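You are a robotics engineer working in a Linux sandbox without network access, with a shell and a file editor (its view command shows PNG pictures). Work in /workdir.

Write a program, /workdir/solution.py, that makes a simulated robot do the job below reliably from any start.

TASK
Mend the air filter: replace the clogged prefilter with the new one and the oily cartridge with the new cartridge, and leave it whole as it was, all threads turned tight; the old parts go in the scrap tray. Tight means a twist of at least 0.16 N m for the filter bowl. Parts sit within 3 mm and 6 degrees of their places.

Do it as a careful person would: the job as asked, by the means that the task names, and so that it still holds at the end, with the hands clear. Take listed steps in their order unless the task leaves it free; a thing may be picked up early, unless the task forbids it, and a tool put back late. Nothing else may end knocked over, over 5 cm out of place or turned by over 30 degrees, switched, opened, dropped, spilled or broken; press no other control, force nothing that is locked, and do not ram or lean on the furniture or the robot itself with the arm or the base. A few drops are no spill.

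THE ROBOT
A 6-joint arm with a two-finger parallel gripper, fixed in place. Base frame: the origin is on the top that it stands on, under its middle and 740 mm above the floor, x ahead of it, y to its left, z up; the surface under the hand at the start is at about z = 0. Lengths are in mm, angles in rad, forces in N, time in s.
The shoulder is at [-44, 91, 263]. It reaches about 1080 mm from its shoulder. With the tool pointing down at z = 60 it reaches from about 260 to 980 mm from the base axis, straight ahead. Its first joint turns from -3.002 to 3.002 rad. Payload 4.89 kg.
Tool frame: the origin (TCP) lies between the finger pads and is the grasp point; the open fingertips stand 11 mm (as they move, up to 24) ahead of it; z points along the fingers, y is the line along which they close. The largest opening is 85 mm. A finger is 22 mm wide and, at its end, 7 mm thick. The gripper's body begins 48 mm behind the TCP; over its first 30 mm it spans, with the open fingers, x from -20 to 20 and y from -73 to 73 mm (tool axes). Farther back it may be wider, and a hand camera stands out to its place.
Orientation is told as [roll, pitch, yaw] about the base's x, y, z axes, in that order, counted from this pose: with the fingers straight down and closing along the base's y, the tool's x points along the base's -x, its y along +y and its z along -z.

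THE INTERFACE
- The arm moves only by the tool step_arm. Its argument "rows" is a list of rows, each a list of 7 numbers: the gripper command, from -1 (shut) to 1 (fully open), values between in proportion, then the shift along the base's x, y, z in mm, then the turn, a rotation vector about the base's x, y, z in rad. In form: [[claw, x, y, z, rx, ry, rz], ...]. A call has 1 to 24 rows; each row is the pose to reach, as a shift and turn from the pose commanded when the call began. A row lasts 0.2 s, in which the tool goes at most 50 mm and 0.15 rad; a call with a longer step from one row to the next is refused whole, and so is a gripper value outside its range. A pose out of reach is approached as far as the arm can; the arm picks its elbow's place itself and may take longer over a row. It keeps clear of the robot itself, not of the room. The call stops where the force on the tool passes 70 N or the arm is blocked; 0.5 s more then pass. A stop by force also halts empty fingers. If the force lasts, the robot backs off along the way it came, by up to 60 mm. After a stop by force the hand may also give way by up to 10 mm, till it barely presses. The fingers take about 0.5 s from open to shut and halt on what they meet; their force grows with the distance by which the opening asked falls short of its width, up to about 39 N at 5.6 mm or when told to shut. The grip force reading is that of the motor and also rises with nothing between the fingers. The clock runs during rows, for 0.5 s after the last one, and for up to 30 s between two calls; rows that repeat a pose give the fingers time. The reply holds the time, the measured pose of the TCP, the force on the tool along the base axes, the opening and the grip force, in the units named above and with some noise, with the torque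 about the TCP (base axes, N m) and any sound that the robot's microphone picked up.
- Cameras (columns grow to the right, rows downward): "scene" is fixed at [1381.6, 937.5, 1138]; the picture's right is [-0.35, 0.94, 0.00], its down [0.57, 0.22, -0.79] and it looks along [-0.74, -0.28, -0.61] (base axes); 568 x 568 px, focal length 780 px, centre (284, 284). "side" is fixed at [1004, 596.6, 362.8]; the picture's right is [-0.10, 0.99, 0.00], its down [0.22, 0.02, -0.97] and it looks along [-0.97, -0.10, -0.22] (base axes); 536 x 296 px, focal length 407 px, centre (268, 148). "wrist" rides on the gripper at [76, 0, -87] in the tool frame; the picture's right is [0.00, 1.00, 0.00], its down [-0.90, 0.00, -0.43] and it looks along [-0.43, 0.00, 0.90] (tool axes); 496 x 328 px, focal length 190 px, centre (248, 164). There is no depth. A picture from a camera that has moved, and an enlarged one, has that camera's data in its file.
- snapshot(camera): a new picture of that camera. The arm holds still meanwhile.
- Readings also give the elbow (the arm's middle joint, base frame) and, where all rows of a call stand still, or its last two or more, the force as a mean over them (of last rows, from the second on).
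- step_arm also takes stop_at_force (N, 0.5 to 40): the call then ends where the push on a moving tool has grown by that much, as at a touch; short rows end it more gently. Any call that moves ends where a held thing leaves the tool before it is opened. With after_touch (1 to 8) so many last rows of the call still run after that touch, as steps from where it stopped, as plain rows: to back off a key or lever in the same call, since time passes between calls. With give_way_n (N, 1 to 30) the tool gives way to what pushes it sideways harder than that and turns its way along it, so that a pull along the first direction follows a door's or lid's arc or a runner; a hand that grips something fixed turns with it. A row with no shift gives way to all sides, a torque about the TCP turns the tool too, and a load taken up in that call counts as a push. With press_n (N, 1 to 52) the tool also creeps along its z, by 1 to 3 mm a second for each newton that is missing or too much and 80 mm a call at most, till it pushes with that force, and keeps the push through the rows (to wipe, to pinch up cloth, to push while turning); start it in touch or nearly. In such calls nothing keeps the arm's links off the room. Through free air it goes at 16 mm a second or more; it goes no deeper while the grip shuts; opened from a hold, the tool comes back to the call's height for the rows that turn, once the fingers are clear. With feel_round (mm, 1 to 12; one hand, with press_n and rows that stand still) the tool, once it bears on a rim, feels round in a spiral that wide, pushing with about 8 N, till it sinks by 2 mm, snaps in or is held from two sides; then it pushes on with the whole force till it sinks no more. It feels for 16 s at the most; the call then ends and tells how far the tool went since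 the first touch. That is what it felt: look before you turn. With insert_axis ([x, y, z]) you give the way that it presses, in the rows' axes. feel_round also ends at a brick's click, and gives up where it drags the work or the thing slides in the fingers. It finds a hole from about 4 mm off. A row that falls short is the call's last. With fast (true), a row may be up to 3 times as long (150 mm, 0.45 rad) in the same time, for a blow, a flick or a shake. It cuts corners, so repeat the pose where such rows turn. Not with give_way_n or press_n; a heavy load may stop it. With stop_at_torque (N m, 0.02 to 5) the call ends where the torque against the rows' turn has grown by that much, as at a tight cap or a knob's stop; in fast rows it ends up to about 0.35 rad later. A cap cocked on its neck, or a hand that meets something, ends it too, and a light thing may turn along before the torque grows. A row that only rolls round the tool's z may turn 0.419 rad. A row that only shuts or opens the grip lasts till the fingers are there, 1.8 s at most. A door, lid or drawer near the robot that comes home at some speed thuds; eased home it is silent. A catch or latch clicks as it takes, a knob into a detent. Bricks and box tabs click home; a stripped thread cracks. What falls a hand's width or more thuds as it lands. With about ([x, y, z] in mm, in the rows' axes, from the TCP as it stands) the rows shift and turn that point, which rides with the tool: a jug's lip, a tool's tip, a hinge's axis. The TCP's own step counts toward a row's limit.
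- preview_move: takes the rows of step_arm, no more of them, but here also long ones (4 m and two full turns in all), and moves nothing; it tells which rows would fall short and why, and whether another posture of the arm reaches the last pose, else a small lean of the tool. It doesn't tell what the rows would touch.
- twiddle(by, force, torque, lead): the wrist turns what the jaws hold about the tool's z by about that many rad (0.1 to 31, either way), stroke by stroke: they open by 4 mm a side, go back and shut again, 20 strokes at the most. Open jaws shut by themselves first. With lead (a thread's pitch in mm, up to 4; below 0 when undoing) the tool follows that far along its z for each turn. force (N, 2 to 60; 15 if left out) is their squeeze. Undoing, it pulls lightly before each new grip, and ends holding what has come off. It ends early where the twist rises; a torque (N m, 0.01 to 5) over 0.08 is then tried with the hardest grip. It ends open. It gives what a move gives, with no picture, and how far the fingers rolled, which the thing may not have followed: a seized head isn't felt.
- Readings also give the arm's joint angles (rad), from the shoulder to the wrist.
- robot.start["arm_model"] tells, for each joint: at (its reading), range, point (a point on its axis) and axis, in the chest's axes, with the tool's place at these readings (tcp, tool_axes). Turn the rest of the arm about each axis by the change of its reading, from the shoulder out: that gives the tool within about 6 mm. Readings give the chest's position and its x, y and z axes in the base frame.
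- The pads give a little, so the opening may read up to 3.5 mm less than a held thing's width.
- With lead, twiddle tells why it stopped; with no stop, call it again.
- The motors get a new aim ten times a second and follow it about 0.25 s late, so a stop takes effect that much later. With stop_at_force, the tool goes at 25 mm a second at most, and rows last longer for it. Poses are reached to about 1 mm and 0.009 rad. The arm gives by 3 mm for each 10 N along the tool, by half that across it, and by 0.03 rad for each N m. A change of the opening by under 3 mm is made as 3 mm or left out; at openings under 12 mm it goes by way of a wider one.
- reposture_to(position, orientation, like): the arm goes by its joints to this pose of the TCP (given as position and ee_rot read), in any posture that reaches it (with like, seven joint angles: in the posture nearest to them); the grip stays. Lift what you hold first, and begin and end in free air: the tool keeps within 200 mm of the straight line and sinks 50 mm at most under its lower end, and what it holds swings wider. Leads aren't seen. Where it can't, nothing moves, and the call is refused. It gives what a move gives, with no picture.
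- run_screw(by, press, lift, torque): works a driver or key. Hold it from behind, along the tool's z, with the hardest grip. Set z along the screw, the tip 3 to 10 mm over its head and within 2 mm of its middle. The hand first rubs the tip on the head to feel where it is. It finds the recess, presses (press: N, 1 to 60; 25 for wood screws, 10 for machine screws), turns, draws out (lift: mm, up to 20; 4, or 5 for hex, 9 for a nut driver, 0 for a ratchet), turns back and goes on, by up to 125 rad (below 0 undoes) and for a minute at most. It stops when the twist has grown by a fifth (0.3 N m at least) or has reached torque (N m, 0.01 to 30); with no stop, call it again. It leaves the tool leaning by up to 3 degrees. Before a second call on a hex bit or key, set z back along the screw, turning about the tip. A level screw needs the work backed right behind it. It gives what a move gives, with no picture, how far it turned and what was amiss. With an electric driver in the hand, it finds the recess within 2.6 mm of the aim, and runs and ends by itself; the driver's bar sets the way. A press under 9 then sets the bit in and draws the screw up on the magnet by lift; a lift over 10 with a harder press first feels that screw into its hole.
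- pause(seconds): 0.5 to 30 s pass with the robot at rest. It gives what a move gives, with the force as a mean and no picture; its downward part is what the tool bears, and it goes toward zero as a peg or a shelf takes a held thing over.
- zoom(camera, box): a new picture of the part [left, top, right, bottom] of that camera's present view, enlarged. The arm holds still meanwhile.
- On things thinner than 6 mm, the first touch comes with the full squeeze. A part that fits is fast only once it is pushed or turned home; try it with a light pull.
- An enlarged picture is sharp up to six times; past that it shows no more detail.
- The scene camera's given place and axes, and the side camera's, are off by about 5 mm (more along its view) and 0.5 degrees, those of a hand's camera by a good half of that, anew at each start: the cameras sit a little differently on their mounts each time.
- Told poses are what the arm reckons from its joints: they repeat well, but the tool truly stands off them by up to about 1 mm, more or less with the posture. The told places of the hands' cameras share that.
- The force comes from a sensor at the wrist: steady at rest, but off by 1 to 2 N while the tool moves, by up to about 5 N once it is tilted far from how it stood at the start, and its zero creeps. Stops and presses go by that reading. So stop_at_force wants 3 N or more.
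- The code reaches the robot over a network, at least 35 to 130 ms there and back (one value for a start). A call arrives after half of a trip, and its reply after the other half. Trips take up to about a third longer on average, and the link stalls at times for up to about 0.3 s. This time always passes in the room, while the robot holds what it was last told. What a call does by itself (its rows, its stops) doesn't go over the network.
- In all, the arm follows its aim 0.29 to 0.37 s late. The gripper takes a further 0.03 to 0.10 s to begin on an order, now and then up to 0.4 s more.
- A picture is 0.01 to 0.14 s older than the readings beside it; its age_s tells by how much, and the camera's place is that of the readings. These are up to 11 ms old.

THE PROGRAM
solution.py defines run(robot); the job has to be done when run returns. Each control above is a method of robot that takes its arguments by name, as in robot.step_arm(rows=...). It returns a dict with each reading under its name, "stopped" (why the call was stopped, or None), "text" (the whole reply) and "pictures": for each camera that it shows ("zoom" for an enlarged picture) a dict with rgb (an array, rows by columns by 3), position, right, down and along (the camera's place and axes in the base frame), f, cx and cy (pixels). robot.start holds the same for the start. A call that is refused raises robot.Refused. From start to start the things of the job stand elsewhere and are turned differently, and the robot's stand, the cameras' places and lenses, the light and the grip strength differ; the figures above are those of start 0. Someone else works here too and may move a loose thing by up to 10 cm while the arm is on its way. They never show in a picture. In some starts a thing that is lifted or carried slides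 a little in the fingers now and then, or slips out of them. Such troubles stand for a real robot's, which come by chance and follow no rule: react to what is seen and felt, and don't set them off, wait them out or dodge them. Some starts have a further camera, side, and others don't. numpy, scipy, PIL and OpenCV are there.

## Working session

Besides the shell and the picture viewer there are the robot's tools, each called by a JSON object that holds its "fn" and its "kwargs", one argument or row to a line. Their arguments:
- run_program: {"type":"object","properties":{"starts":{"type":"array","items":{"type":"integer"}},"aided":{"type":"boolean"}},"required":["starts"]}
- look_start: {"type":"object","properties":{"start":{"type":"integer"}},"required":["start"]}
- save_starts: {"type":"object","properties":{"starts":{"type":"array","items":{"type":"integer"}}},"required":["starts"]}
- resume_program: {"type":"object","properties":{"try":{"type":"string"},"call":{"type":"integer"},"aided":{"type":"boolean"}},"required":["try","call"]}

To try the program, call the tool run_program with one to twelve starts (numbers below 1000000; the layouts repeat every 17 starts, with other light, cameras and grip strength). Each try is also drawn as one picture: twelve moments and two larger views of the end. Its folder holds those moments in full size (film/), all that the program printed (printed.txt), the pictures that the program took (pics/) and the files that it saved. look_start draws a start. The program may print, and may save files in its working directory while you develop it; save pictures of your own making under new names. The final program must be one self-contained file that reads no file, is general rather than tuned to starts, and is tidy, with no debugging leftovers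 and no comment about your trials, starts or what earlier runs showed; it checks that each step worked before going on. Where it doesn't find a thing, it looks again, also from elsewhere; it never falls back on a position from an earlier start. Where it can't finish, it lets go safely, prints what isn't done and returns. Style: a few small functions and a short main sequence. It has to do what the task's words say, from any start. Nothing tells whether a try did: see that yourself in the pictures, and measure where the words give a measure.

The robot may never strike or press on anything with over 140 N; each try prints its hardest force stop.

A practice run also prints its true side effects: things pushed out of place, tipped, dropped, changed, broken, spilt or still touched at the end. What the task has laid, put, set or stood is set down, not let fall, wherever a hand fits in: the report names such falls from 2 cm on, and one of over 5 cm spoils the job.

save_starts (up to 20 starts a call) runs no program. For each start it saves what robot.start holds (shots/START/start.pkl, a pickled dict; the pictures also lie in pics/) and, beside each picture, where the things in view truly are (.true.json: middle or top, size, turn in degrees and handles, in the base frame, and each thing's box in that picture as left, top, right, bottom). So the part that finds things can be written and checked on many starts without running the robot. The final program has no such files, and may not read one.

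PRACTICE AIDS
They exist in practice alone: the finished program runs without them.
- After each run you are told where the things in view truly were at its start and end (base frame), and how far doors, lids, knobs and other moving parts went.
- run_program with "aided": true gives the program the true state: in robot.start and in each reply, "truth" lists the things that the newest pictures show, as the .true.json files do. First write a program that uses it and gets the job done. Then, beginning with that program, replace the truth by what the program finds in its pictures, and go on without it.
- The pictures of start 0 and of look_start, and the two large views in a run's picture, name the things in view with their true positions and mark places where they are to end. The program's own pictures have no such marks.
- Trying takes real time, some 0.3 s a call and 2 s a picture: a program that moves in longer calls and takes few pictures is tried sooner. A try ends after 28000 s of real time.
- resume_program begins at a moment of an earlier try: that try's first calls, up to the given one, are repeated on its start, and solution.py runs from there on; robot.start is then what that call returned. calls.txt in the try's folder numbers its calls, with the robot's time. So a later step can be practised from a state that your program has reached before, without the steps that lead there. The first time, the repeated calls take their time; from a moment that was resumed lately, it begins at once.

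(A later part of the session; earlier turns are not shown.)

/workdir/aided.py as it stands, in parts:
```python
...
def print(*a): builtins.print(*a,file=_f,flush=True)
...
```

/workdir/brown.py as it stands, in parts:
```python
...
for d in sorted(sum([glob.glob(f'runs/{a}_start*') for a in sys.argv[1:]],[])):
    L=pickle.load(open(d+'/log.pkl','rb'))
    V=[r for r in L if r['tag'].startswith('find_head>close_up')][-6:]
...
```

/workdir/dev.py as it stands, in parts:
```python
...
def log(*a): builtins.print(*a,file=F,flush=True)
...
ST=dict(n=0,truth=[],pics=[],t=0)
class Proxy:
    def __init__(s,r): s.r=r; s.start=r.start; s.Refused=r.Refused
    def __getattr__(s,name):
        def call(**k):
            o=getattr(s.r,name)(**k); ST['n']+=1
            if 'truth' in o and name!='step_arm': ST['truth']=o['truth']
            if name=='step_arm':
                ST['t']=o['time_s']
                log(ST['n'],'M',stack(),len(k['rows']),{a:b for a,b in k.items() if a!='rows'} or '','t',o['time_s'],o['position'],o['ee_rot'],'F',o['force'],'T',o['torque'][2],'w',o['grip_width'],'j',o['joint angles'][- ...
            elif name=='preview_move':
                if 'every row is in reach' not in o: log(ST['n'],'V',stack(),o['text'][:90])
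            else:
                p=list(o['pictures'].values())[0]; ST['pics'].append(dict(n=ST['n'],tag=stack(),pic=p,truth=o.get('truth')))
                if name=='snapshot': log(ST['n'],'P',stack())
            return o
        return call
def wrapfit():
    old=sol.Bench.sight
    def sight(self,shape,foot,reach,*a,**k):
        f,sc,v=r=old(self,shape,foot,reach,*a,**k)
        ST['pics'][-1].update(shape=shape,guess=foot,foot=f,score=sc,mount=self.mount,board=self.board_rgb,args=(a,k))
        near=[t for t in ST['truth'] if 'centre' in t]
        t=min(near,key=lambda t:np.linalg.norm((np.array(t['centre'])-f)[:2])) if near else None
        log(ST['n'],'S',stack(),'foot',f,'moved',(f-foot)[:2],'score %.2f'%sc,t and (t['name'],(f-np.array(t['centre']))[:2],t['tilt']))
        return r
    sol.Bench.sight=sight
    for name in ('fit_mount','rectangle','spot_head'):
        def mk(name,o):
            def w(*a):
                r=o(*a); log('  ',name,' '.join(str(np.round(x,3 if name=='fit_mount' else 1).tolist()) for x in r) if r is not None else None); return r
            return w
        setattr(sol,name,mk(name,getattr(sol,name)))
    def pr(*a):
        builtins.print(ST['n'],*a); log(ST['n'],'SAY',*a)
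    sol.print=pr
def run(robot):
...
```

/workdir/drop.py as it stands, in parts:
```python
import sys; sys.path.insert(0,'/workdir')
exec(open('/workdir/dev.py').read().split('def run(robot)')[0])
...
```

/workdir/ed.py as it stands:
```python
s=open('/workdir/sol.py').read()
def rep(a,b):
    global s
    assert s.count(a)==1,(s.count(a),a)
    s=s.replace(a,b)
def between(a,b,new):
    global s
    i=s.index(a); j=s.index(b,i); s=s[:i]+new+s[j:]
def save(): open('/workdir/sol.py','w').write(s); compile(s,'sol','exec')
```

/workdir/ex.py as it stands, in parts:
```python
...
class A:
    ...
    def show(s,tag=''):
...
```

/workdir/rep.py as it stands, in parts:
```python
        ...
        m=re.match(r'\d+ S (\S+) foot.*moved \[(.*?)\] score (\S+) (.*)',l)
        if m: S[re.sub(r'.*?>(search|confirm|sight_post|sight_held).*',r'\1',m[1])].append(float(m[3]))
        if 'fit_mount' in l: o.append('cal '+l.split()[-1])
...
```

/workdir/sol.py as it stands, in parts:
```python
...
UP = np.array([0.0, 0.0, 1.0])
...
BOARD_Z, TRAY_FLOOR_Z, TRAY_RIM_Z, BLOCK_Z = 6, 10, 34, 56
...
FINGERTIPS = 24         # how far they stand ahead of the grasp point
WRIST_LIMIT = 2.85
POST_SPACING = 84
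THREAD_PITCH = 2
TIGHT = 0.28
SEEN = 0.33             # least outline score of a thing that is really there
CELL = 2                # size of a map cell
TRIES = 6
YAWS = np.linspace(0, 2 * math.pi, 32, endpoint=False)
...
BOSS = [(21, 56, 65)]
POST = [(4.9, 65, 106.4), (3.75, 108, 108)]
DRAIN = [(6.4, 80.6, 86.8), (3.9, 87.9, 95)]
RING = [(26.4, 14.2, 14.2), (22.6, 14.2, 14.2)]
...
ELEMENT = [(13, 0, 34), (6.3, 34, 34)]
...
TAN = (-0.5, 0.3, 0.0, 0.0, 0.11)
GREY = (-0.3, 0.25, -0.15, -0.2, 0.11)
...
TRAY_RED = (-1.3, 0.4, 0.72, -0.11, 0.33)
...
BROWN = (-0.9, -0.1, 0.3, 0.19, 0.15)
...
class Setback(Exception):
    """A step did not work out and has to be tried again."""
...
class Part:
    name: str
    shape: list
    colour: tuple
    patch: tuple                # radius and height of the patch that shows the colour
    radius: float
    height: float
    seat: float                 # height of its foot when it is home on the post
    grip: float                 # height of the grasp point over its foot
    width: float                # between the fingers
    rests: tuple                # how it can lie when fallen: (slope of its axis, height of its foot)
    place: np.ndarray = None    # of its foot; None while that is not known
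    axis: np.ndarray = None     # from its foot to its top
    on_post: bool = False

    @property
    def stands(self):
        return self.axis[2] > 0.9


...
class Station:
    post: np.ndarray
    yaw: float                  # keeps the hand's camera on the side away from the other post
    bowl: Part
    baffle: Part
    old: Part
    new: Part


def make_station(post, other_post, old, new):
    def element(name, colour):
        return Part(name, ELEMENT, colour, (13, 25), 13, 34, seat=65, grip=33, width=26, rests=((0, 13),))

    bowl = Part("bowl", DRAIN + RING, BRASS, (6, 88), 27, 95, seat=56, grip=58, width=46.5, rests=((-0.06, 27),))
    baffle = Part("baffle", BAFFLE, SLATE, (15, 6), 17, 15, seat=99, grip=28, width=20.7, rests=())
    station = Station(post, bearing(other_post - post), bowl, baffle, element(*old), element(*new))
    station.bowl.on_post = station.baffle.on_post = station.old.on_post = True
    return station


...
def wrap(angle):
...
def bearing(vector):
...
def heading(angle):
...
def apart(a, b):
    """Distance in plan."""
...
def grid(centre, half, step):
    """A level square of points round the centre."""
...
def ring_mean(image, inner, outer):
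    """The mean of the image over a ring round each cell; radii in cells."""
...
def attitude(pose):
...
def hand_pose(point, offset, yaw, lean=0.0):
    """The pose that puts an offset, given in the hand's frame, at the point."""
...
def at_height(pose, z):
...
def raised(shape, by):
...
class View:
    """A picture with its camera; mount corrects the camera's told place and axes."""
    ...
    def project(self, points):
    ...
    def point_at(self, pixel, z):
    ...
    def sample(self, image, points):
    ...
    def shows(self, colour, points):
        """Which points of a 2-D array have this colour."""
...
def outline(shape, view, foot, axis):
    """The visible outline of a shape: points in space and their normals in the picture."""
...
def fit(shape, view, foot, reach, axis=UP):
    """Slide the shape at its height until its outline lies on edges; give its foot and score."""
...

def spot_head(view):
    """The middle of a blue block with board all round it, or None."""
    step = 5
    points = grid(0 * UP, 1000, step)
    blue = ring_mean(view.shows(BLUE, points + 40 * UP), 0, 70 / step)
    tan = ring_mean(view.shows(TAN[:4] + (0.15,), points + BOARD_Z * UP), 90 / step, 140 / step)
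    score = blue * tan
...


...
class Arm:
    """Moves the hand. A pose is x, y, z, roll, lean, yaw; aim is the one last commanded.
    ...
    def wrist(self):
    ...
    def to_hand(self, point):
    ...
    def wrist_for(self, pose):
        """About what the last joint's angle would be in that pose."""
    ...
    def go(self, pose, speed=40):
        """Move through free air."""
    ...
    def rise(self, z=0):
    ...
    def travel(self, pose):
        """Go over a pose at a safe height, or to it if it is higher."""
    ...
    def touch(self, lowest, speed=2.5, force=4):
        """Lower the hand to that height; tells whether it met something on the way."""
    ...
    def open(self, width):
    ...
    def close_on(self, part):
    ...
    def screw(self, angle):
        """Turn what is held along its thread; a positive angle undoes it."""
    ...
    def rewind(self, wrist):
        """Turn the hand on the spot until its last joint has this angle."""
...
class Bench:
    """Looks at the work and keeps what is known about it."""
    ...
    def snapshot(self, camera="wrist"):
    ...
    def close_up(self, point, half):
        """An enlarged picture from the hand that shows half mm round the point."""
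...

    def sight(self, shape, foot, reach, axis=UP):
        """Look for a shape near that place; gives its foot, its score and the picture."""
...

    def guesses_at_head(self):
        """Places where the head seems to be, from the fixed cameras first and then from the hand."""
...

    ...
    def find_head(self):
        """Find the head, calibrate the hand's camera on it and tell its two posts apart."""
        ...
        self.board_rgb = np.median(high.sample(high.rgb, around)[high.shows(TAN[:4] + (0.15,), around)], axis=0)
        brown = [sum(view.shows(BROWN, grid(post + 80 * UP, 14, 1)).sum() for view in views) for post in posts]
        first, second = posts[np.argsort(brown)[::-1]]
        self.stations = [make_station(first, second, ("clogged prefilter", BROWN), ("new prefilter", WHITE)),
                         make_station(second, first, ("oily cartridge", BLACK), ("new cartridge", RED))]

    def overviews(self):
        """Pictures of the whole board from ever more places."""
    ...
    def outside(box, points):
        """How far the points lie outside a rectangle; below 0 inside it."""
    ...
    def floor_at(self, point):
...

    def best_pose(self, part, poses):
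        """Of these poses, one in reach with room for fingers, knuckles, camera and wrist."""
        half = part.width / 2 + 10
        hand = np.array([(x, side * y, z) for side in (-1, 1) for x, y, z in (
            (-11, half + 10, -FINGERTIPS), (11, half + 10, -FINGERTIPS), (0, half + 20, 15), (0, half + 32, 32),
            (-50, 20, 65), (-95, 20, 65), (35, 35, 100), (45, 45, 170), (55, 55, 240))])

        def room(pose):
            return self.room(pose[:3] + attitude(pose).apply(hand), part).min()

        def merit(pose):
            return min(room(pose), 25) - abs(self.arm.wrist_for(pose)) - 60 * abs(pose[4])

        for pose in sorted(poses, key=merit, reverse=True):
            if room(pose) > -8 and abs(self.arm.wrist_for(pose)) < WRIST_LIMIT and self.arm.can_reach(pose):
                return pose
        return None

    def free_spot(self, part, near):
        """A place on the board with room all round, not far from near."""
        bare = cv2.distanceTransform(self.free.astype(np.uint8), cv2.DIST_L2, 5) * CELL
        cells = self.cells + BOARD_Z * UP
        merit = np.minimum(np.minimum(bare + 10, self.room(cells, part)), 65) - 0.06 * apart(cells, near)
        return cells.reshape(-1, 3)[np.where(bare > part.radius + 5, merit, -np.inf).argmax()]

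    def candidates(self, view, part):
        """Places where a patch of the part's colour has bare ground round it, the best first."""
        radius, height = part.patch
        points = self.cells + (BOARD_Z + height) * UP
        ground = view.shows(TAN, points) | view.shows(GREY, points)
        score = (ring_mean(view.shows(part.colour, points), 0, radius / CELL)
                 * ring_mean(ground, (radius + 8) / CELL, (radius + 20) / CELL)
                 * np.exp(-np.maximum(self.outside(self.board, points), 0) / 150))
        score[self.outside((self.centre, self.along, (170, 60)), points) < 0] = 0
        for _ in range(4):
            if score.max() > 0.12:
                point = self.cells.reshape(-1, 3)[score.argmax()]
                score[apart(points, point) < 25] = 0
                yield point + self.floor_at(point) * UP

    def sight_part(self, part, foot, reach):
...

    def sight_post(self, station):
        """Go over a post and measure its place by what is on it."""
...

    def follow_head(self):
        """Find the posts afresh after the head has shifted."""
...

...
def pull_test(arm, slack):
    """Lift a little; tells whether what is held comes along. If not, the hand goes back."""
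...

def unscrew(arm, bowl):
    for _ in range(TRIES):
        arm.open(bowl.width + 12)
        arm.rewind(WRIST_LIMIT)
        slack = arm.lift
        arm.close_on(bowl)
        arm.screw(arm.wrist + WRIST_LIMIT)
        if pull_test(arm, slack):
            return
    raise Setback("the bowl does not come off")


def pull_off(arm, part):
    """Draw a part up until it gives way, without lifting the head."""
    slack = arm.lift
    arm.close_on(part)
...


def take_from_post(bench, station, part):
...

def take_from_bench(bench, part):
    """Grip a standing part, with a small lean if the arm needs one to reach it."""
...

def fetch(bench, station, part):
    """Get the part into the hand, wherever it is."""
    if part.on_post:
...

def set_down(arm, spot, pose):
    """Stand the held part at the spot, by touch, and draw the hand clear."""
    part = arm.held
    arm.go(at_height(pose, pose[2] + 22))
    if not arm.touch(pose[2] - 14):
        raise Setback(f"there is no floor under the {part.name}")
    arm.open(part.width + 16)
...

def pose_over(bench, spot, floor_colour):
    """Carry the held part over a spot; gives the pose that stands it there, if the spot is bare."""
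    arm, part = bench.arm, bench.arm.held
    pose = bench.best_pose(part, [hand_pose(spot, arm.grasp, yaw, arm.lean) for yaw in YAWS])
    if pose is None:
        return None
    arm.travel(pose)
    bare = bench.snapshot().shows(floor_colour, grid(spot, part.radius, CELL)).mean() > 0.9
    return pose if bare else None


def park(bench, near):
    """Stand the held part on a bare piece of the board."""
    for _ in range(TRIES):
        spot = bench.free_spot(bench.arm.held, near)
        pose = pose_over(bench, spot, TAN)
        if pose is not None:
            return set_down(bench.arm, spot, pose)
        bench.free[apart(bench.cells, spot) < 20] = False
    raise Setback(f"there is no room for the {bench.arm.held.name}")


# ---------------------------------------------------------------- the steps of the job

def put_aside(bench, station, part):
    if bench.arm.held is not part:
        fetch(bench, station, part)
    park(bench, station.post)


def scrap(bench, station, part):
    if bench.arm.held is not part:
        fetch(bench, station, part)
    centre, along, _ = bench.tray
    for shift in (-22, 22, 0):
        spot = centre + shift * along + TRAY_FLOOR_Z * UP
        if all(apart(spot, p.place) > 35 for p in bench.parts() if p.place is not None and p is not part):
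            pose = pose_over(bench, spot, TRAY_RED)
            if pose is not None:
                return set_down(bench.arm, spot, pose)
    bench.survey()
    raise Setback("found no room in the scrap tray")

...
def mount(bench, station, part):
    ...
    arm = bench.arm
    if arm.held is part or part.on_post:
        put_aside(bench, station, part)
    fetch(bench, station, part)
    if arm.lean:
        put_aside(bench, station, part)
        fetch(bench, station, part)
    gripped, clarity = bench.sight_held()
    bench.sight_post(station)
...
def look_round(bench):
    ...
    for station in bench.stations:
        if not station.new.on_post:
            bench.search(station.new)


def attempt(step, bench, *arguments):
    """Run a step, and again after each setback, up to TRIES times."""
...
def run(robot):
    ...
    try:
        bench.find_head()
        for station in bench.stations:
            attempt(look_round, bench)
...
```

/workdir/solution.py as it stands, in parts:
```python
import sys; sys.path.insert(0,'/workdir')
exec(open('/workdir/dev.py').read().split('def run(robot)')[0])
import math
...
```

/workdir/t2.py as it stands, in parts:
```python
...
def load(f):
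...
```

View /tmp/a.png

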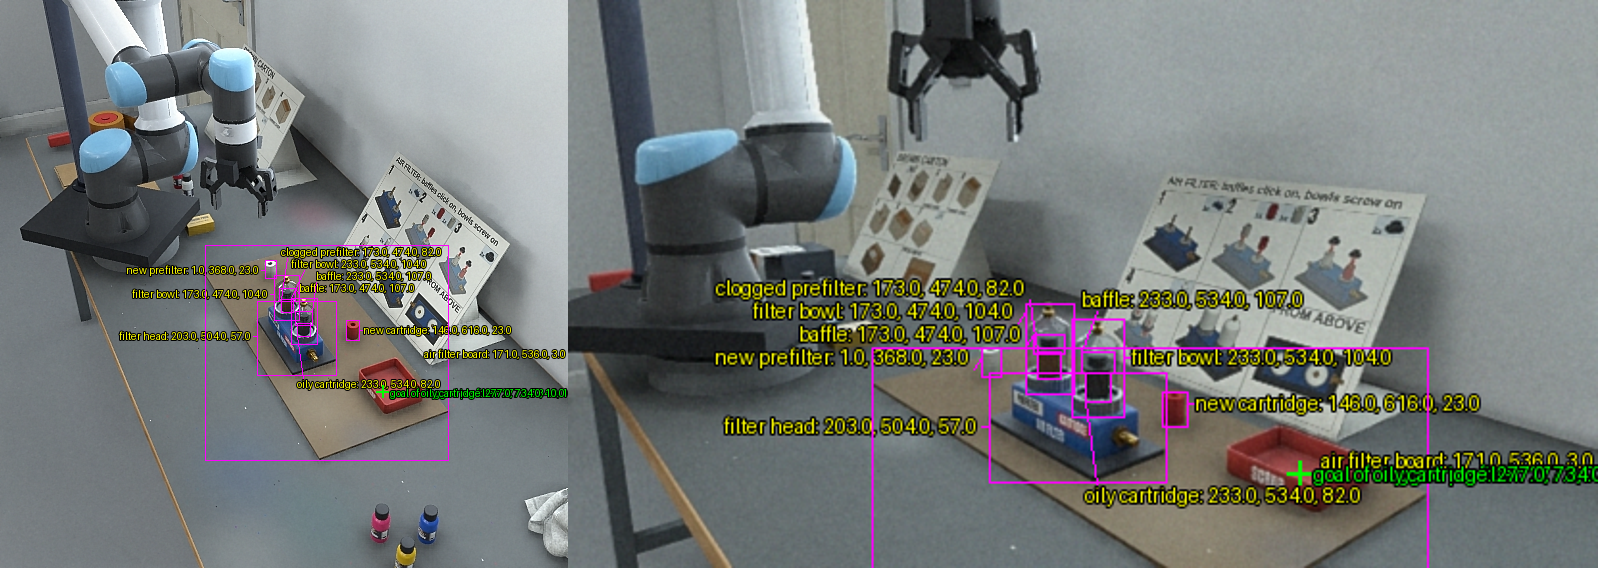

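```bash
cd /workdir && cat > /tmp/d.py <<'E'
import sys,pickle,glob,re,time; sys.path.insert(0,'/workdir'); from sol import *
from PIL import Image
np.set_printoptions(precision=2,suppress=True,linewidth=200)
BOWL=[(26.6,0,14.2),(23.2,14.2,64)]+DRAIN
ims=[]
for d in sorted(glob.glob('runs/019_start*')):
    for r in pickle.load(open(d+'/log.pkl','rb')):
        if 'drop' in r and r['name']!='baffle' and (r['drop']['tilt']>5 or r['n']%7==0):
            t=r['drop']; c=np.array(t['centre'],float); v=View(r['pic'],r['mount'],r['board'])
            bowl=r['name']=='bowl'; shape,slope,lift,H=(BOWL,-.07,28,95) if bowl else (ELEMENT,0,12.5,34)
            floor=0 if c[2] in(12,25) else 6
            t0=time.time()
            best=None
            for a in YAWS:
                ax=heading(a)+slope*UP; f=c*FLAT-ax*FLAT*H/2+(floor+lift)*UP
                ff,s=fit(shape,v,f,6,ax)
                if best is None or s>best[1]: best=(ff,s,a)
            s0=best[1]; mid=best[0]+H/2*heading(best[2])
            for a in best[2]+np.array([-.1,-.05,.05,.1]):
                ax=heading(a)+slope*UP; ff,s=fit(shape,v,mid-H/2*heading(a),3,ax)
                if s>best[1]: best=(ff,s,a)
            ax=heading(best[2])+slope*UP
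            st=fit(DRAIN+RING if bowl else ELEMENT,v,c*FLAT+floor*UP,12)[1]
            print(d[-1],r['n'],r['name'],t['tilt'],'lying %.2f %.2f standing %.2f'%(s0,best[1],st),best[0]+ax*H/2-c,'%.1fs'%(time.time()-t0))
            if t['tilt']>5 and (bowl or len(ims)<2):
                im=np.ascontiguousarray(r['pic']['rgb'][:328,:496].copy())
                for q in v.project(outline(shape,v,best[0],ax)[0]).round().astype(int):
                    if 0<=q[0]<496 and 0<=q[1]<328: im[q[1],q[0]]=(0,255,0)
                ims.append(im)
ims=ims[1:4]
Image.fromarray(np.hstack(ims)).save('/tmp/a.png')
# on-post test
import collections; R=collections.defaultdict(list)
for d in sorted(glob.glob('runs/018_start*')):
    for r in pickle.load(open(d+'/log.pkl','rb')):
        if 'shape' in r and 'sight_post' in r['tag']:
            v=View(r['pic'],r['mount'],r['board'])
            S=[BOSS+POST,BOSS+raised(ELEMENT,65)+POST,BOSS+raised(ELEMENT,65)+raised(BAFFLE,99),raised(DRAIN+RING,56)]
            k=S.index(r['shape'])
            for j in (k-1,k+1):
                if 0<=j<4: R[k,j].append(r['score']-fit(S[j],v,r['guess'],8)[1])
for k in sorted(R): print(k,len(R[k]),np.sort(R[k])[:5],np.median(R[k]))
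E
python /tmp/d.py
```

```text
0 126 bowl 0 lying 0.13 0.13 standing 0.47 [  5.35   4.65 -23.32] 1.4s
0 147 bowl 124 lying 0.22 0.25 standing 0.21 [ -0.2    4.5  -10.32] 1.2s
2 157 bowl 94 lying 0.21 0.29 standing 0.21 [ 0.95  2.05 -0.32] 1.1s
2 261 clogged prefilter 90 lying 0.49 0.49 standing 0.19 [0.15 0.55 0.5 ] 0.4s
2 357 bowl 0 lying 0.14 0.14 standing 0.52 [  9.8   -3.8  -23.32] 1.2s
2 462 oily cartridge 0 lying 0.30 0.32 standing 0.58 [-3.7   1.15 -4.5 ] 0.5s
6 313 new cartridge 90 lying 0.60 0.60 standing 0.25 [-0.6  -0.15  0.5 ] 0.4s
6 455 oily cartridge 0 lying 0.19 0.20 standing 0.54 [-5.  -2.2 -4.5] 0.3s
6 476 oily cartridge 90 lying 0.45 0.51 standing 0.19 [-1.1   0.25  0.5 ] 0.4s
7 102 new prefilter 90 lying 0.71 0.79 standing 0.30 [-0.95 -2.1   0.5 ] 0.5s
7 282 clogged prefilter 90 lying 0.48 0.48 standing 0.20 [-1.1  -1.25  0.5 ] 0.4s
7 324 new cartridge 90 lying 0.48 0.53 standing 0.24 [-1.4 -1.4  0.5] 0.4s
7 395 bowl 94 lying 0.24 0.29 standing 0.23 [ 0.5  -1.15 -0.32] 1.2s
7 483 oily cartridge 0 lying 0.19 0.19 standing 0.55 [-1.05 -5.5  -4.5 ] 0.3s
7 504 oily cartridge 0 lying 0.17 0.17 standing 0.53 [-4.15 -4.45 -4.5 ] 0.3s
7 524 oily cartridge 90 lying 0.52 0.52 standing 0.17 [-1.9 -1.9  0.5] 0.4s
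9 108 new prefilter 90 lying 0.73 0.78 standing 0.33 [ 0.05 -0.25  0.5 ] 0.5s
9 344 new cartridge 90 lying 0.57 0.63 standing 0.25 [-0.8  -0.45  0.5 ] 0.4s
9 415 bowl 94 lying 0.10 0.10 standing 0.01 [-0.7   1.25 -0.32] 1.2s
9 522 oily cartridge 90 lying 0.33 0.51 standing 0.18 [ 0.3  -2.05  0.5 ] 0.4s
(0, 1) 31 [0.22 0.23 0.23 0.23 0.23] 0.25051139766224806
(1, 0) 50 [0.09 0.09 0.1  0.11 0.12] 0.15523148040678045
(1, 2) 50 [0.26 0.26 0.26 0.27 0.27] 0.2998265884235891
(2, 1) 56 [0.15 0.15 0.16 0.16 0.16] 0.19460720892862357
(2, 3) 56 [0.24 0.25 0.25 0.25 0.25] 0.2822553544944393
(3, 2) 24 [0.12 0.13 0.13 0.13 0.13] 0.1552058713884612
```

View /tmp/a.png

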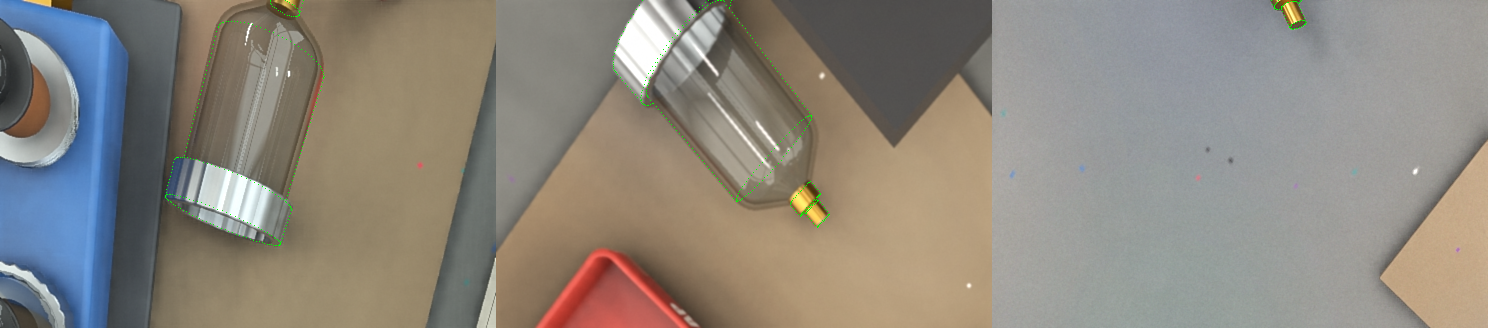

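```bash
cd /workdir && cp sol.py sol_v1.py && python - <<'E'
from ed import *
# parts
rep("""    rests: tuple                # how it can lie when fallen: (slope of its axis, height of its foot)
""","""    fallen: tuple = None        # slope of its axis and height of its foot when it lies on its side
""")
rep("width=26, rests=((0, 13),))","width=26, fallen=(0, 12.5))")
rep("width=46.5, rests=((-0.06, 27),))","width=46.5, fallen=(-0.07, 28))")
rep("width=20.7, rests=())","width=20.7)")
rep("Part(name, ELEMENT, colour, (13, 25),","Part(name, ELEMENT, colour, (13, 20),")
rep("WRIST_LIMIT = 2.85\n","WRIST_LIMIT = 2.85\nMOST_LEAN = 1.25        # of the hand, close above the board\n")
# fitting
rep('''def spot_head(view):''','''def fit_fallen(part, view, patch, axis, reach, spread):
    """Fit a lying part, turned by up to spread about its patch; give its foot, score and axis."""
    for turns in (np.arange(-spread, spread + 0.01, 0.2), np.linspace(-0.12, 0.12, 7)):
        fits = [(*fit(part.shape, view, patch - part.patch[1] * turned, reach, turned), turned)
                for turned in Rotation.from_rotvec(np.outer(turns, UP)).apply(axis)]
        foot, score, axis = max(fits, key=lambda found: found[1])
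        patch, reach = foot + part.patch[1] * axis, 3
    return foot, score, axis


def redness(view, post):
    """How red the element on a post looks through its bowl."""
    turns = bearing(view.eye - post) + np.linspace(-0.8, 0.8, 9)
    flank = np.array([[post + 13 * heading(turn) + z * UP for turn in turns] for z in range(67, 84)])
    rgb = view.sample(view.rgb, flank) + 8
    return np.percentile(rgb[..., 0] / rgb[..., 1], 85)


def spot_head(view):''')
rep("""        brown = [sum(view.shows(BROWN, grid(post + 80 * UP, 14, 1)).sum() for view in views) for post in posts]
        first, second = posts[np.argsort(brown)[::-1]]
""","""        first, second = sorted(posts, key=lambda post: -sum(redness(view, post) for view in views))
""")
between("    def sight(self, shape","    def guesses_at_head",'''    def sight(self, shape, foot, reach):
        """Look for an upright shape near that place; gives its foot, its score and the picture."""
        radii, bottoms, tops = np.array(shape).T
        low, high = bottoms.min(), tops.max()
        view = self.close_up(foot + (low + high) / 2 * UP, radii.max() + 0.3 * (high - low) + reach + 6)
        return (*fit(shape, view, foot, reach), view)

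''')
between("    def best_pose(self","    def follow_head",'''    def best_pose(self, part, poses):
        """Of these poses, one in reach with room for fingers, knuckles, camera and wrist."""
        half = part.width / 2 + 10
        hand = [(x, side * y, z, 0) for side in (-1, 1) for x, y, z in (
            (-11, half + 10, -FINGERTIPS), (11, half + 10, -FINGERTIPS), (0, half + 20, 15), (0, half + 32, 32),
            (-50, 20, 65), (-95, 20, 65))]
        balls = np.array(hand + [(0, 0, z, 46 if z < 200 else 64) for z in range(100, 261, 32)])

        def room(pose):
            middles, radii = pose[:3] + attitude(pose).apply(balls[:, :3]), balls[:, 3]
            return (self.room(middles - np.outer(0.7 * radii, UP), part) - radii).min()

        def merit(pose):
            return min(room(pose), 25) - abs(self.arm.wrist_for(pose)) - 60 * abs(pose[4])

        roomy = [pose for pose in poses if room(pose) > -8]
        return next(filter(self.arm.can_reach, sorted(roomy, key=merit, reverse=True)), None)

    def free_spots(self, part, near):
        """Places on the board with room all round, the roomiest and nearest first."""
        bare = cv2.distanceTransform(self.free.astype(np.uint8), cv2.DIST_L2, 5) * CELL
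        cells = self.cells + BOARD_Z * UP
        room = np.minimum(bare + 10, self.room(cells, part))
        usable = room > part.radius + 18
        cells, merit = cells[usable], np.minimum(room[usable], 65) - 0.06 * apart(cells[usable], near)
        while len(cells):
            spot = cells[merit.argmax()]
            others = apart(cells, spot) > 25
            cells, merit = cells[others], merit[others]
            yield spot

    def candidates(self, view, part):
        """Pixels where a patch of the part's colour has bare ground round it, the best first."""
        radius, height = part.patch
        points = self.cells + (BOARD_Z + height) * UP
        coloured = view.shows(part.colour, points)
        ground = ~coloured & np.any([view.shows(colour, points) for colour in (TAN, GREY, TRAY_RED)], axis=0)
        score = (ring_mean(coloured, 0, radius / CELL) * ring_mean(ground, (radius + 8) / CELL, (radius + 20) / CELL)
                 * np.exp(-np.maximum(self.outside(self.board, points), 0) / 150))
        score[self.outside((self.centre, self.along, (170, 60)), points) < 0] = 0
        for _ in range(4):
            if score.max() > 0.12:
                point = points.reshape(-1, 3)[score.argmax()]
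                score[apart(points, point) < 25] = 0
                yield view.project(point)

    def accept(self, part, view, foot, score, axis):
        """Take a fit for the part's place if it is clear, beside the head and of the right colour."""
        radius, height = part.patch
        coloured = view.shows(part.colour, grid(foot + height * axis, 0.7 * radius, 1)).mean() > 0.3
        beside = self.outside((self.centre, self.along, (190, 56)), foot) > part.radius - 5
        part.place, part.axis = (foot, axis) if score > SEEN and coloured and beside else (None, None)
        return part.place is not None

    def confirm(self, part, reach):
        """Measure a loose part's place anew from where the hand is."""
        if part.stands:
            foot, score, view = self.sight(part.shape, part.place, reach)
            found = foot, score, UP
        else:
            view = self.close_up(part.place + part.height / 2 * part.axis, 0.6 * part.height + reach)
            found = fit_fallen(part, view, part.place + part.patch[1] * part.axis, part.axis, reach, 0.2)
        if not self.accept(part, view, *found):
            raise Setback(f"the {part.name} is not where it was")

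    def examine(self, part, overview, pixel):
        """Look closely at a patch of the overview; tells whether it is the part, standing or fallen."""
        def patch_over_floor(height):
            return overview.point_at(pixel, self.floor_at(overview.point_at(pixel, BOARD_Z + height)) + height)

        foot, score, view = self.sight(part.shape, patch_over_floor(part.patch[1]) - part.patch[1] * UP, 8)
        found = foot, score, UP
        if score < PLAIN and part.fallen:
            slope, height = part.fallen
            patch = patch_over_floor(height + slope * part.patch[1])
            wider = self.close_up(patch, part.height + 10)
            fallen = fit_fallen(part, wider, patch, heading(0) + slope * UP, 7, math.pi)
            if fallen[1] > score:
                view, found = wider, fallen
        return self.accept(part, view, *found)

    def search(self, station, part):
        """Find a loose part anywhere round the head, or else fallen on its post."""
        for view in self.overviews():
            if any(self.examine(part, view, pixel) for pixel in self.candidates(view, part)):
                return
        _, without = self.fit_post(station)
        part.on_post = True
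        _, score = self.fit_post(station)
        part.on_post = score > max(without, SEEN)
        if not part.on_post:
            raise Setback(f"the {part.name} was not found")

    def fit_post(self, station):
        """Go over a post and fit what should be on it; gives its place and the score."""
        if station.bowl.on_post:
            shape = raised(DRAIN + RING, station.bowl.seat)
        else:
            shape = BOSS + sum((raised(p.shape, p.seat) for p in (station.old, station.new, station.baffle)
                                if p.on_post), []) + ([] if station.baffle.on_post else POST)
        self.arm.travel(hand_pose(station.post, 0 * UP, station.yaw))
        return self.sight(shape, station.post, 8)[:2]

    def sight_post(self, station):
        """Go over a post and measure its place anew."""
        for _ in range(2):
            post, score = self.fit_post(station)
            if score > SEEN:
                station.post = post
                return
            self.follow_head()
        raise Setback("the post does not look as it should")

''')
rep("CELL = 2                #","PLAIN = 0.45            # and the score that leaves no doubt\nCELL = 2                #")
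between("def unscrew(arm","def pull_off",'''def unscrew(arm, bowl):
    for stroke in range(TRIES):
        if stroke:
            arm.open(bowl.width + 12)
            arm.rewind(WRIST_LIMIT)
        slack = arm.lift
        arm.close_on(bowl)
        if stroke:
            arm.screw(arm.wrist + WRIST_LIMIT)
        if pull_test(arm, slack):
            return
    raise Setback("the bowl does not come off")


''')
between("def take_from_bench","def set_down",'''def grip_pose(part, yaw, lean):
    """The pose in which a loose part is gripped; a lying one leaves no choice of yaw or lean."""
    if part.stands:
        return hand_pose(part.place + 8 * UP, (8 - part.grip) * UP, yaw, lean)
    middle, floor = part.place + part.height / 2 * part.axis, part.place[2] - part.fallen[1]
    return np.r_[middle[:2], floor + FINGERTIPS + 2, 0, 0, bearing(-part.axis)]


def take_from_bench(bench, part):
    """Grip a loose part, with a small lean if the arm needs one to get at it."""
    arm = bench.arm
    arm.rise()
    arm.open(part.width + 20)
    choices = [(yaw, lean) for yaw in YAWS for lean in (0, -0.25, 0.25)] if part.stands else [(0, 0)]
    pose = bench.best_pose(part, [grip_pose(part, *choice) for choice in choices])
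    if pose is None:
        part.place = None
        raise Setback(f"the hand cannot get at the {part.name}")
    arm.travel(pose)
    for reach in (12, 3):
        bench.confirm(part, reach)
        pose = grip_pose(part, pose[5], pose[4])
        arm.go(at_height(pose, pose[2] + part.height + FINGERTIPS + 12 - part.grip))
    foot, part.place = part.place, None
    if arm.touch(pose[2], speed=5, force=8):
        raise Setback(f"the fingers met something beside the {part.name}")
    arm.close_on(part)
    arm.grasp, arm.lean = arm.to_hand(foot), pose[4] + math.acos(part.axis[2])


def fetch(bench, station, part):
    """Get the part upright into the upright hand, wherever it is."""
    for _ in range(TRIES):
        if bench.arm.held:
            park(bench, station.post)
        if part.place is None and not part.on_post:
            bench.search(station, part)
        if part.on_post:
            return take_from_post(bench, station, part)
        take_from_bench(bench, part)
        if not bench.arm.lean:
            return None
    raise Setback(f"the {part.name} cannot be gripped squarely")


''')
between("def pose_over","# ---------------------------------------------------------------- the steps",'''def pose_over(bench, spot, floor_colour):
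    """Carry the held part over a spot; gives the pose that stands it there, if the spot is bare.

    A hand that has to lean far leans away from the base, so that the arm's wrist stays high.
    """
    arm, part = bench.arm, bench.arm.held
    lean = min(arm.lean, MOST_LEAN)
    yaws = [yaw for yaw in YAWS if lean < 0.3 or abs(wrap(yaw - bearing(spot))) < 0.9]
    pose = bench.best_pose(part, [hand_pose(spot, arm.grasp, yaw, lean) for yaw in yaws])
    if pose is None:
        return None
    arm.travel(np.r_[pose[:4], min(lean, 0.25), pose[5]])
    bare = bench.snapshot().shows(floor_colour, grid(spot, part.radius, CELL)).mean() > 0.9
    return pose if bare else None


def park(bench, near):
    """Stand the held part on a bare piece of the board."""
    for spot in bench.free_spots(bench.arm.held, near):
        pose = pose_over(bench, spot, TAN)
        if pose is not None:
            return set_down(bench.arm, spot, pose)
    raise Setback(f"there is no room for the {bench.arm.held.name}")


''')
rep("""    part = arm.held
    arm.go(at_height(pose, pose[2] + 22))
""","""    part = arm.held
    arm.travel(pose)
    arm.go(at_height(pose, pose[2] + 22))
""")
between("def put_aside","    centre, along, _ = bench.tray",'''def put_aside(bench, station, part):
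    if part.on_post:
        take_from_post(bench, station, part)
    if bench.arm.held:
        park(bench, station.post)
    elif part.place is None:
        bench.search(station, part)
        if part.on_post:
            raise Setback(f"the {part.name} fell back on its post")


def scrap(bench, station, part):
    if part.place is None and not part.on_post and not bench.arm.held:
        bench.search(station, part)
    if part.place is not None and bench.outside(bench.tray, part.place) < 0:
        return None
    fetch(bench, station, part)
''')
rep("""    if arm.held is part or part.on_post:
        put_aside(bench, station, part)
    fetch(bench, station, part)
    if arm.lean:
        put_aside(bench, station, part)
        fetch(bench, station, part)
    gripped""","""    fetch(bench, station, part)
    gripped""")
rep("bench.search(station.new)","bench.search(station, station.new)")
rep("        bench.find_head()\n","        attempt(Bench.find_head, bench)\n")
save()
E
sed -n '/^def fetch/,/^def slide_on/p' sol.py
```

```text
def fetch(bench, station, part):
    """Get the part upright into the upright hand, wherever it is."""
    for _ in range(TRIES):
        if bench.arm.held:
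            park(bench, station.post)
        if part.place is None and not part.on_post:
            bench.search(station, part)
        if part.on_post:
            return take_from_post(bench, station, part)
        take_from_bench(bench, part)
        if not bench.arm.lean:
            return None
    raise Setback(f"the {part.name} cannot be gripped squarely")


def set_down(arm, spot, pose):
    """Stand the held part at the spot, by touch, and draw the hand clear."""
    part = arm.held
    arm.travel(pose)
    arm.go(at_height(pose, pose[2] + 22))
    if not arm.touch(pose[2] - 14):
        raise Setback(f"there is no floor under the {part.name}")
    arm.open(part.width + 16)
    part.place, part.axis = spot, UP
    arm.rise()


def pose_over(bench, spot, floor_colour):
    """Carry the held part over a spot; gives the pose that stands it there, if the spot is bare.

    A hand that has to lean far leans away from the base, so that the arm's wrist stays high.
    """
    arm, part = bench.arm, bench.arm.held
    lean = min(arm.lean, MOST_LEAN)
    yaws = [yaw for yaw in YAWS if lean < 0.3 or abs(wrap(yaw - bearing(spot))) < 0.9]
    pose = bench.best_pose(part, [hand_pose(spot, arm.grasp, yaw, lean) for yaw in yaws])
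    if pose is None:
        return None
    arm.travel(np.r_[pose[:4], min(lean, 0.25), pose[5]])
    bare = bench.snapshot().shows(floor_colour, grid(spot, part.radius, CELL)).mean() > 0.9
    return pose if bare else None


def park(bench, near):
    """Stand the held part on a bare piece of the board."""
    for spot in bench.free_spots(bench.arm.held, near):
        pose = pose_over(bench, spot, TAN)
        if pose is not None:
            return set_down(bench.arm, spot, pose)
    raise Setback(f"there is no room for the {bench.arm.held.name}")


# ---------------------------------------------------------------- the steps of the job

def put_aside(bench, station, part):
    if part.on_post:
        take_from_post(bench, station, part)
    if bench.arm.held:
        park(bench, station.post)
    elif part.place is None:
        bench.search(station, part)
        if part.on_post:
            raise Setback(f"the {part.name} fell back on its post")


def scrap(bench, station, part):
    if part.place is None and not part.on_post and not bench.arm.held:
        bench.search(station, part)
    if part.place is not None and bench.outside(bench.tray, part.place) < 0:
        return None
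    fetch(bench, station, part)
    centre, along, _ = bench.tray
    for shift in (-22, 22, 0):
        spot = centre + shift * along + TRAY_FLOOR_Z * UP
        if all(apart(spot, p.place) > 35 for p in bench.parts() if p.place is not None and p is not part):
            pose = pose_over(bench, spot, TRAY_RED)
            if pose is not None:
                return set_down(bench.arm, spot, pose)
    bench.survey()
    raise Setback("found no room in the scrap tray")


def slide_on(arm, element):
```

```bash
cd /workdir && python - <<'E'
from ed import *
rep("""    new: Part


def make""",'''    new: Part

    def shape(self, also=None):
        """What shows of the post with the parts that are on it, and also with this one."""
        fitted = [part for part in (self.old, self.new, self.baffle, self.bowl) if part.on_post or part is also]
        if self.bowl in fitted:
            return raised(self.bowl.shape, self.bowl.seat)
        stack = BOSS if self.baffle in fitted else BOSS + POST
        return stack + [piece for part in fitted for piece in raised(part.shape, part.seat)]


def make''')
between("    def search(self","    def follow_head",'''    def locate(self, station, part):
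        """Find a part whose place is not known: round the head, or else fallen on its post."""
        if part.place is not None or part.on_post or part is self.arm.held:
            return
        for view in self.overviews():
            if any(self.examine(part, view, pixel) for pixel in self.candidates(view, part)):
                return
        self.arm.travel(hand_pose(station.post, 0 * UP, station.yaw))
        without, with_it = (self.sight(station.shape(also), station.post, 8)[1] for also in (None, part))
        if with_it < max(without + 0.04, SEEN):
            raise Setback(f"the {part.name} was not found")
        part.on_post = True

    def sight_post(self, station):
        """Go over a post and measure its place by what is on it."""
        for _ in range(2):
            self.arm.travel(hand_pose(station.post, 0 * UP, station.yaw))
            post, score, _ = self.sight(station.shape(), station.post, 8)
            if score > SEEN:
                station.post = post
                return
            self.follow_head()
        raise Setback("the post does not look as it should")

''')
between("def fetch(","def set_down",'''def pick_up(bench, station, part):
    """Get the part into the hand, wherever it is."""
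    bench.locate(station, part)
    if part.on_post:
        take_from_post(bench, station, part)
    elif part is not bench.arm.held:
        take_from_bench(bench, part)


''')
between("def put_aside","    centre, along, _ = bench.tray",'''def put_aside(bench, station, part):
    pick_up(bench, station, part)
    park(bench, station.post)


def fetch(bench, station, part):
    """Take a fresh grip on the part, standing it up first if it lies or the hand had to lean."""
    for _ in range(TRIES):
        if bench.arm.held:
            park(bench, station.post)
        pick_up(bench, station, part)
        if not bench.arm.lean:
            return
    raise Setback(f"the {part.name} cannot be gripped squarely")


def scrap(bench, station, part):
    bench.locate(station, part)
    if part.place is not None and bench.outside(bench.tray, part.place) < 0:
        return None
    fetch(bench, station, part)
''')
rep("""        if not station.new.on_post:
            bench.search(station, station.new)
""","""        station.new.place = None
        bench.locate(station, station.new)
""")
save()
E
python - <<'E'
s=open('/workdir/dev.py').read()
s=s.replace("def call(**k):\n","""def call(**k):
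            if name=='step_arm' and DROPS and k['rows'][0][0]==-1 and len(k['rows'])>5 and len(k)==1 and stack().endswith(('travel>go','rise>go')) and ST['held']():
                ST['carry']=ST.get('carry',0)+1
                if ST['carry'] in DROPS:
                    rows=[list(r) for r in k['rows']]; i=int(RNG.integers(1,len(rows)-4))
                    for r in rows[i:i+2]: r[0]=(ST['held']().width+14)/42.5-1
                    k['rows']=rows+[rows[-1]]*3; sol.print('FORCED DROP',ST['held']().name,stack().split('>')[-3:])
""")
s=s.replace("class Proxy:","DROPS=[]; NDROP=0\nclass Proxy:")
s=s.replace("""    wrapfit()
    try""","""    global RNG
    wrapfit(); RNG=np.random.default_rng(int(robot.start['pictures']['scene']['f']*1000)%99991+SEED)
    DROPS.extend(RNG.choice(np.arange(1,27),NDROP,replace=False).tolist())
    init=sol.Arm.__init__
    def ini(self,r): init(self,r); ST['held']=lambda: self.held
    sol.Arm.__init__=ini
    try""").replace("NDROP=0","NDROP=0; SEED=0")
s=s.replace("""    sol.Bench.sight=sight
""","""    sol.Bench.sight=sight
    ff=sol.fit_fallen
    def fit_fallen(part,view,*a):
        f,sc,ax=r=ff(part,view,*a); ST['pics'][-1].update(shape=part.shape,foot=f,score=sc,mount=np.zeros(6),board=view.board_rgb,args=((ax,),{}),eye=view.eye,axes=view.axes)
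        c=f+ax*part.height/2; near=[t for t in ST['truth'] if 'centre' in t]
        t=min(near,key=lambda t:np.linalg.norm((np.array(t['centre'])-c)[:2])) if near else None
        log(ST['n'],'L',stack(),'foot',f,'axis',ax,'score %.2f'%sc,t and (t['name'],(c-np.array(t['centre'])),t['tilt']))
        return r
    sol.fit_fallen=fit_fallen
""")
open('/workdir/dev.py','w').write(s)
s=open('/workdir/show.py').read()
s=s.replace("        for q in","        if 'eye' in r: v.eye,v.axes=r['eye'],r['axes']\n        for q in")
open('/workdir/show.py','w').write(s)
s=open('/workdir/rep.py').read().replace("(search|confirm","(examine|locate|confirm")
open('/workdir/rep.py','w').write(s)
E
sed 's/NDROP=0/NDROP=3/' dev.py > solution.py; python -m pyflakes sol.py 2>&1 | head
```

```text
python3.13: No module named pyflakes
```

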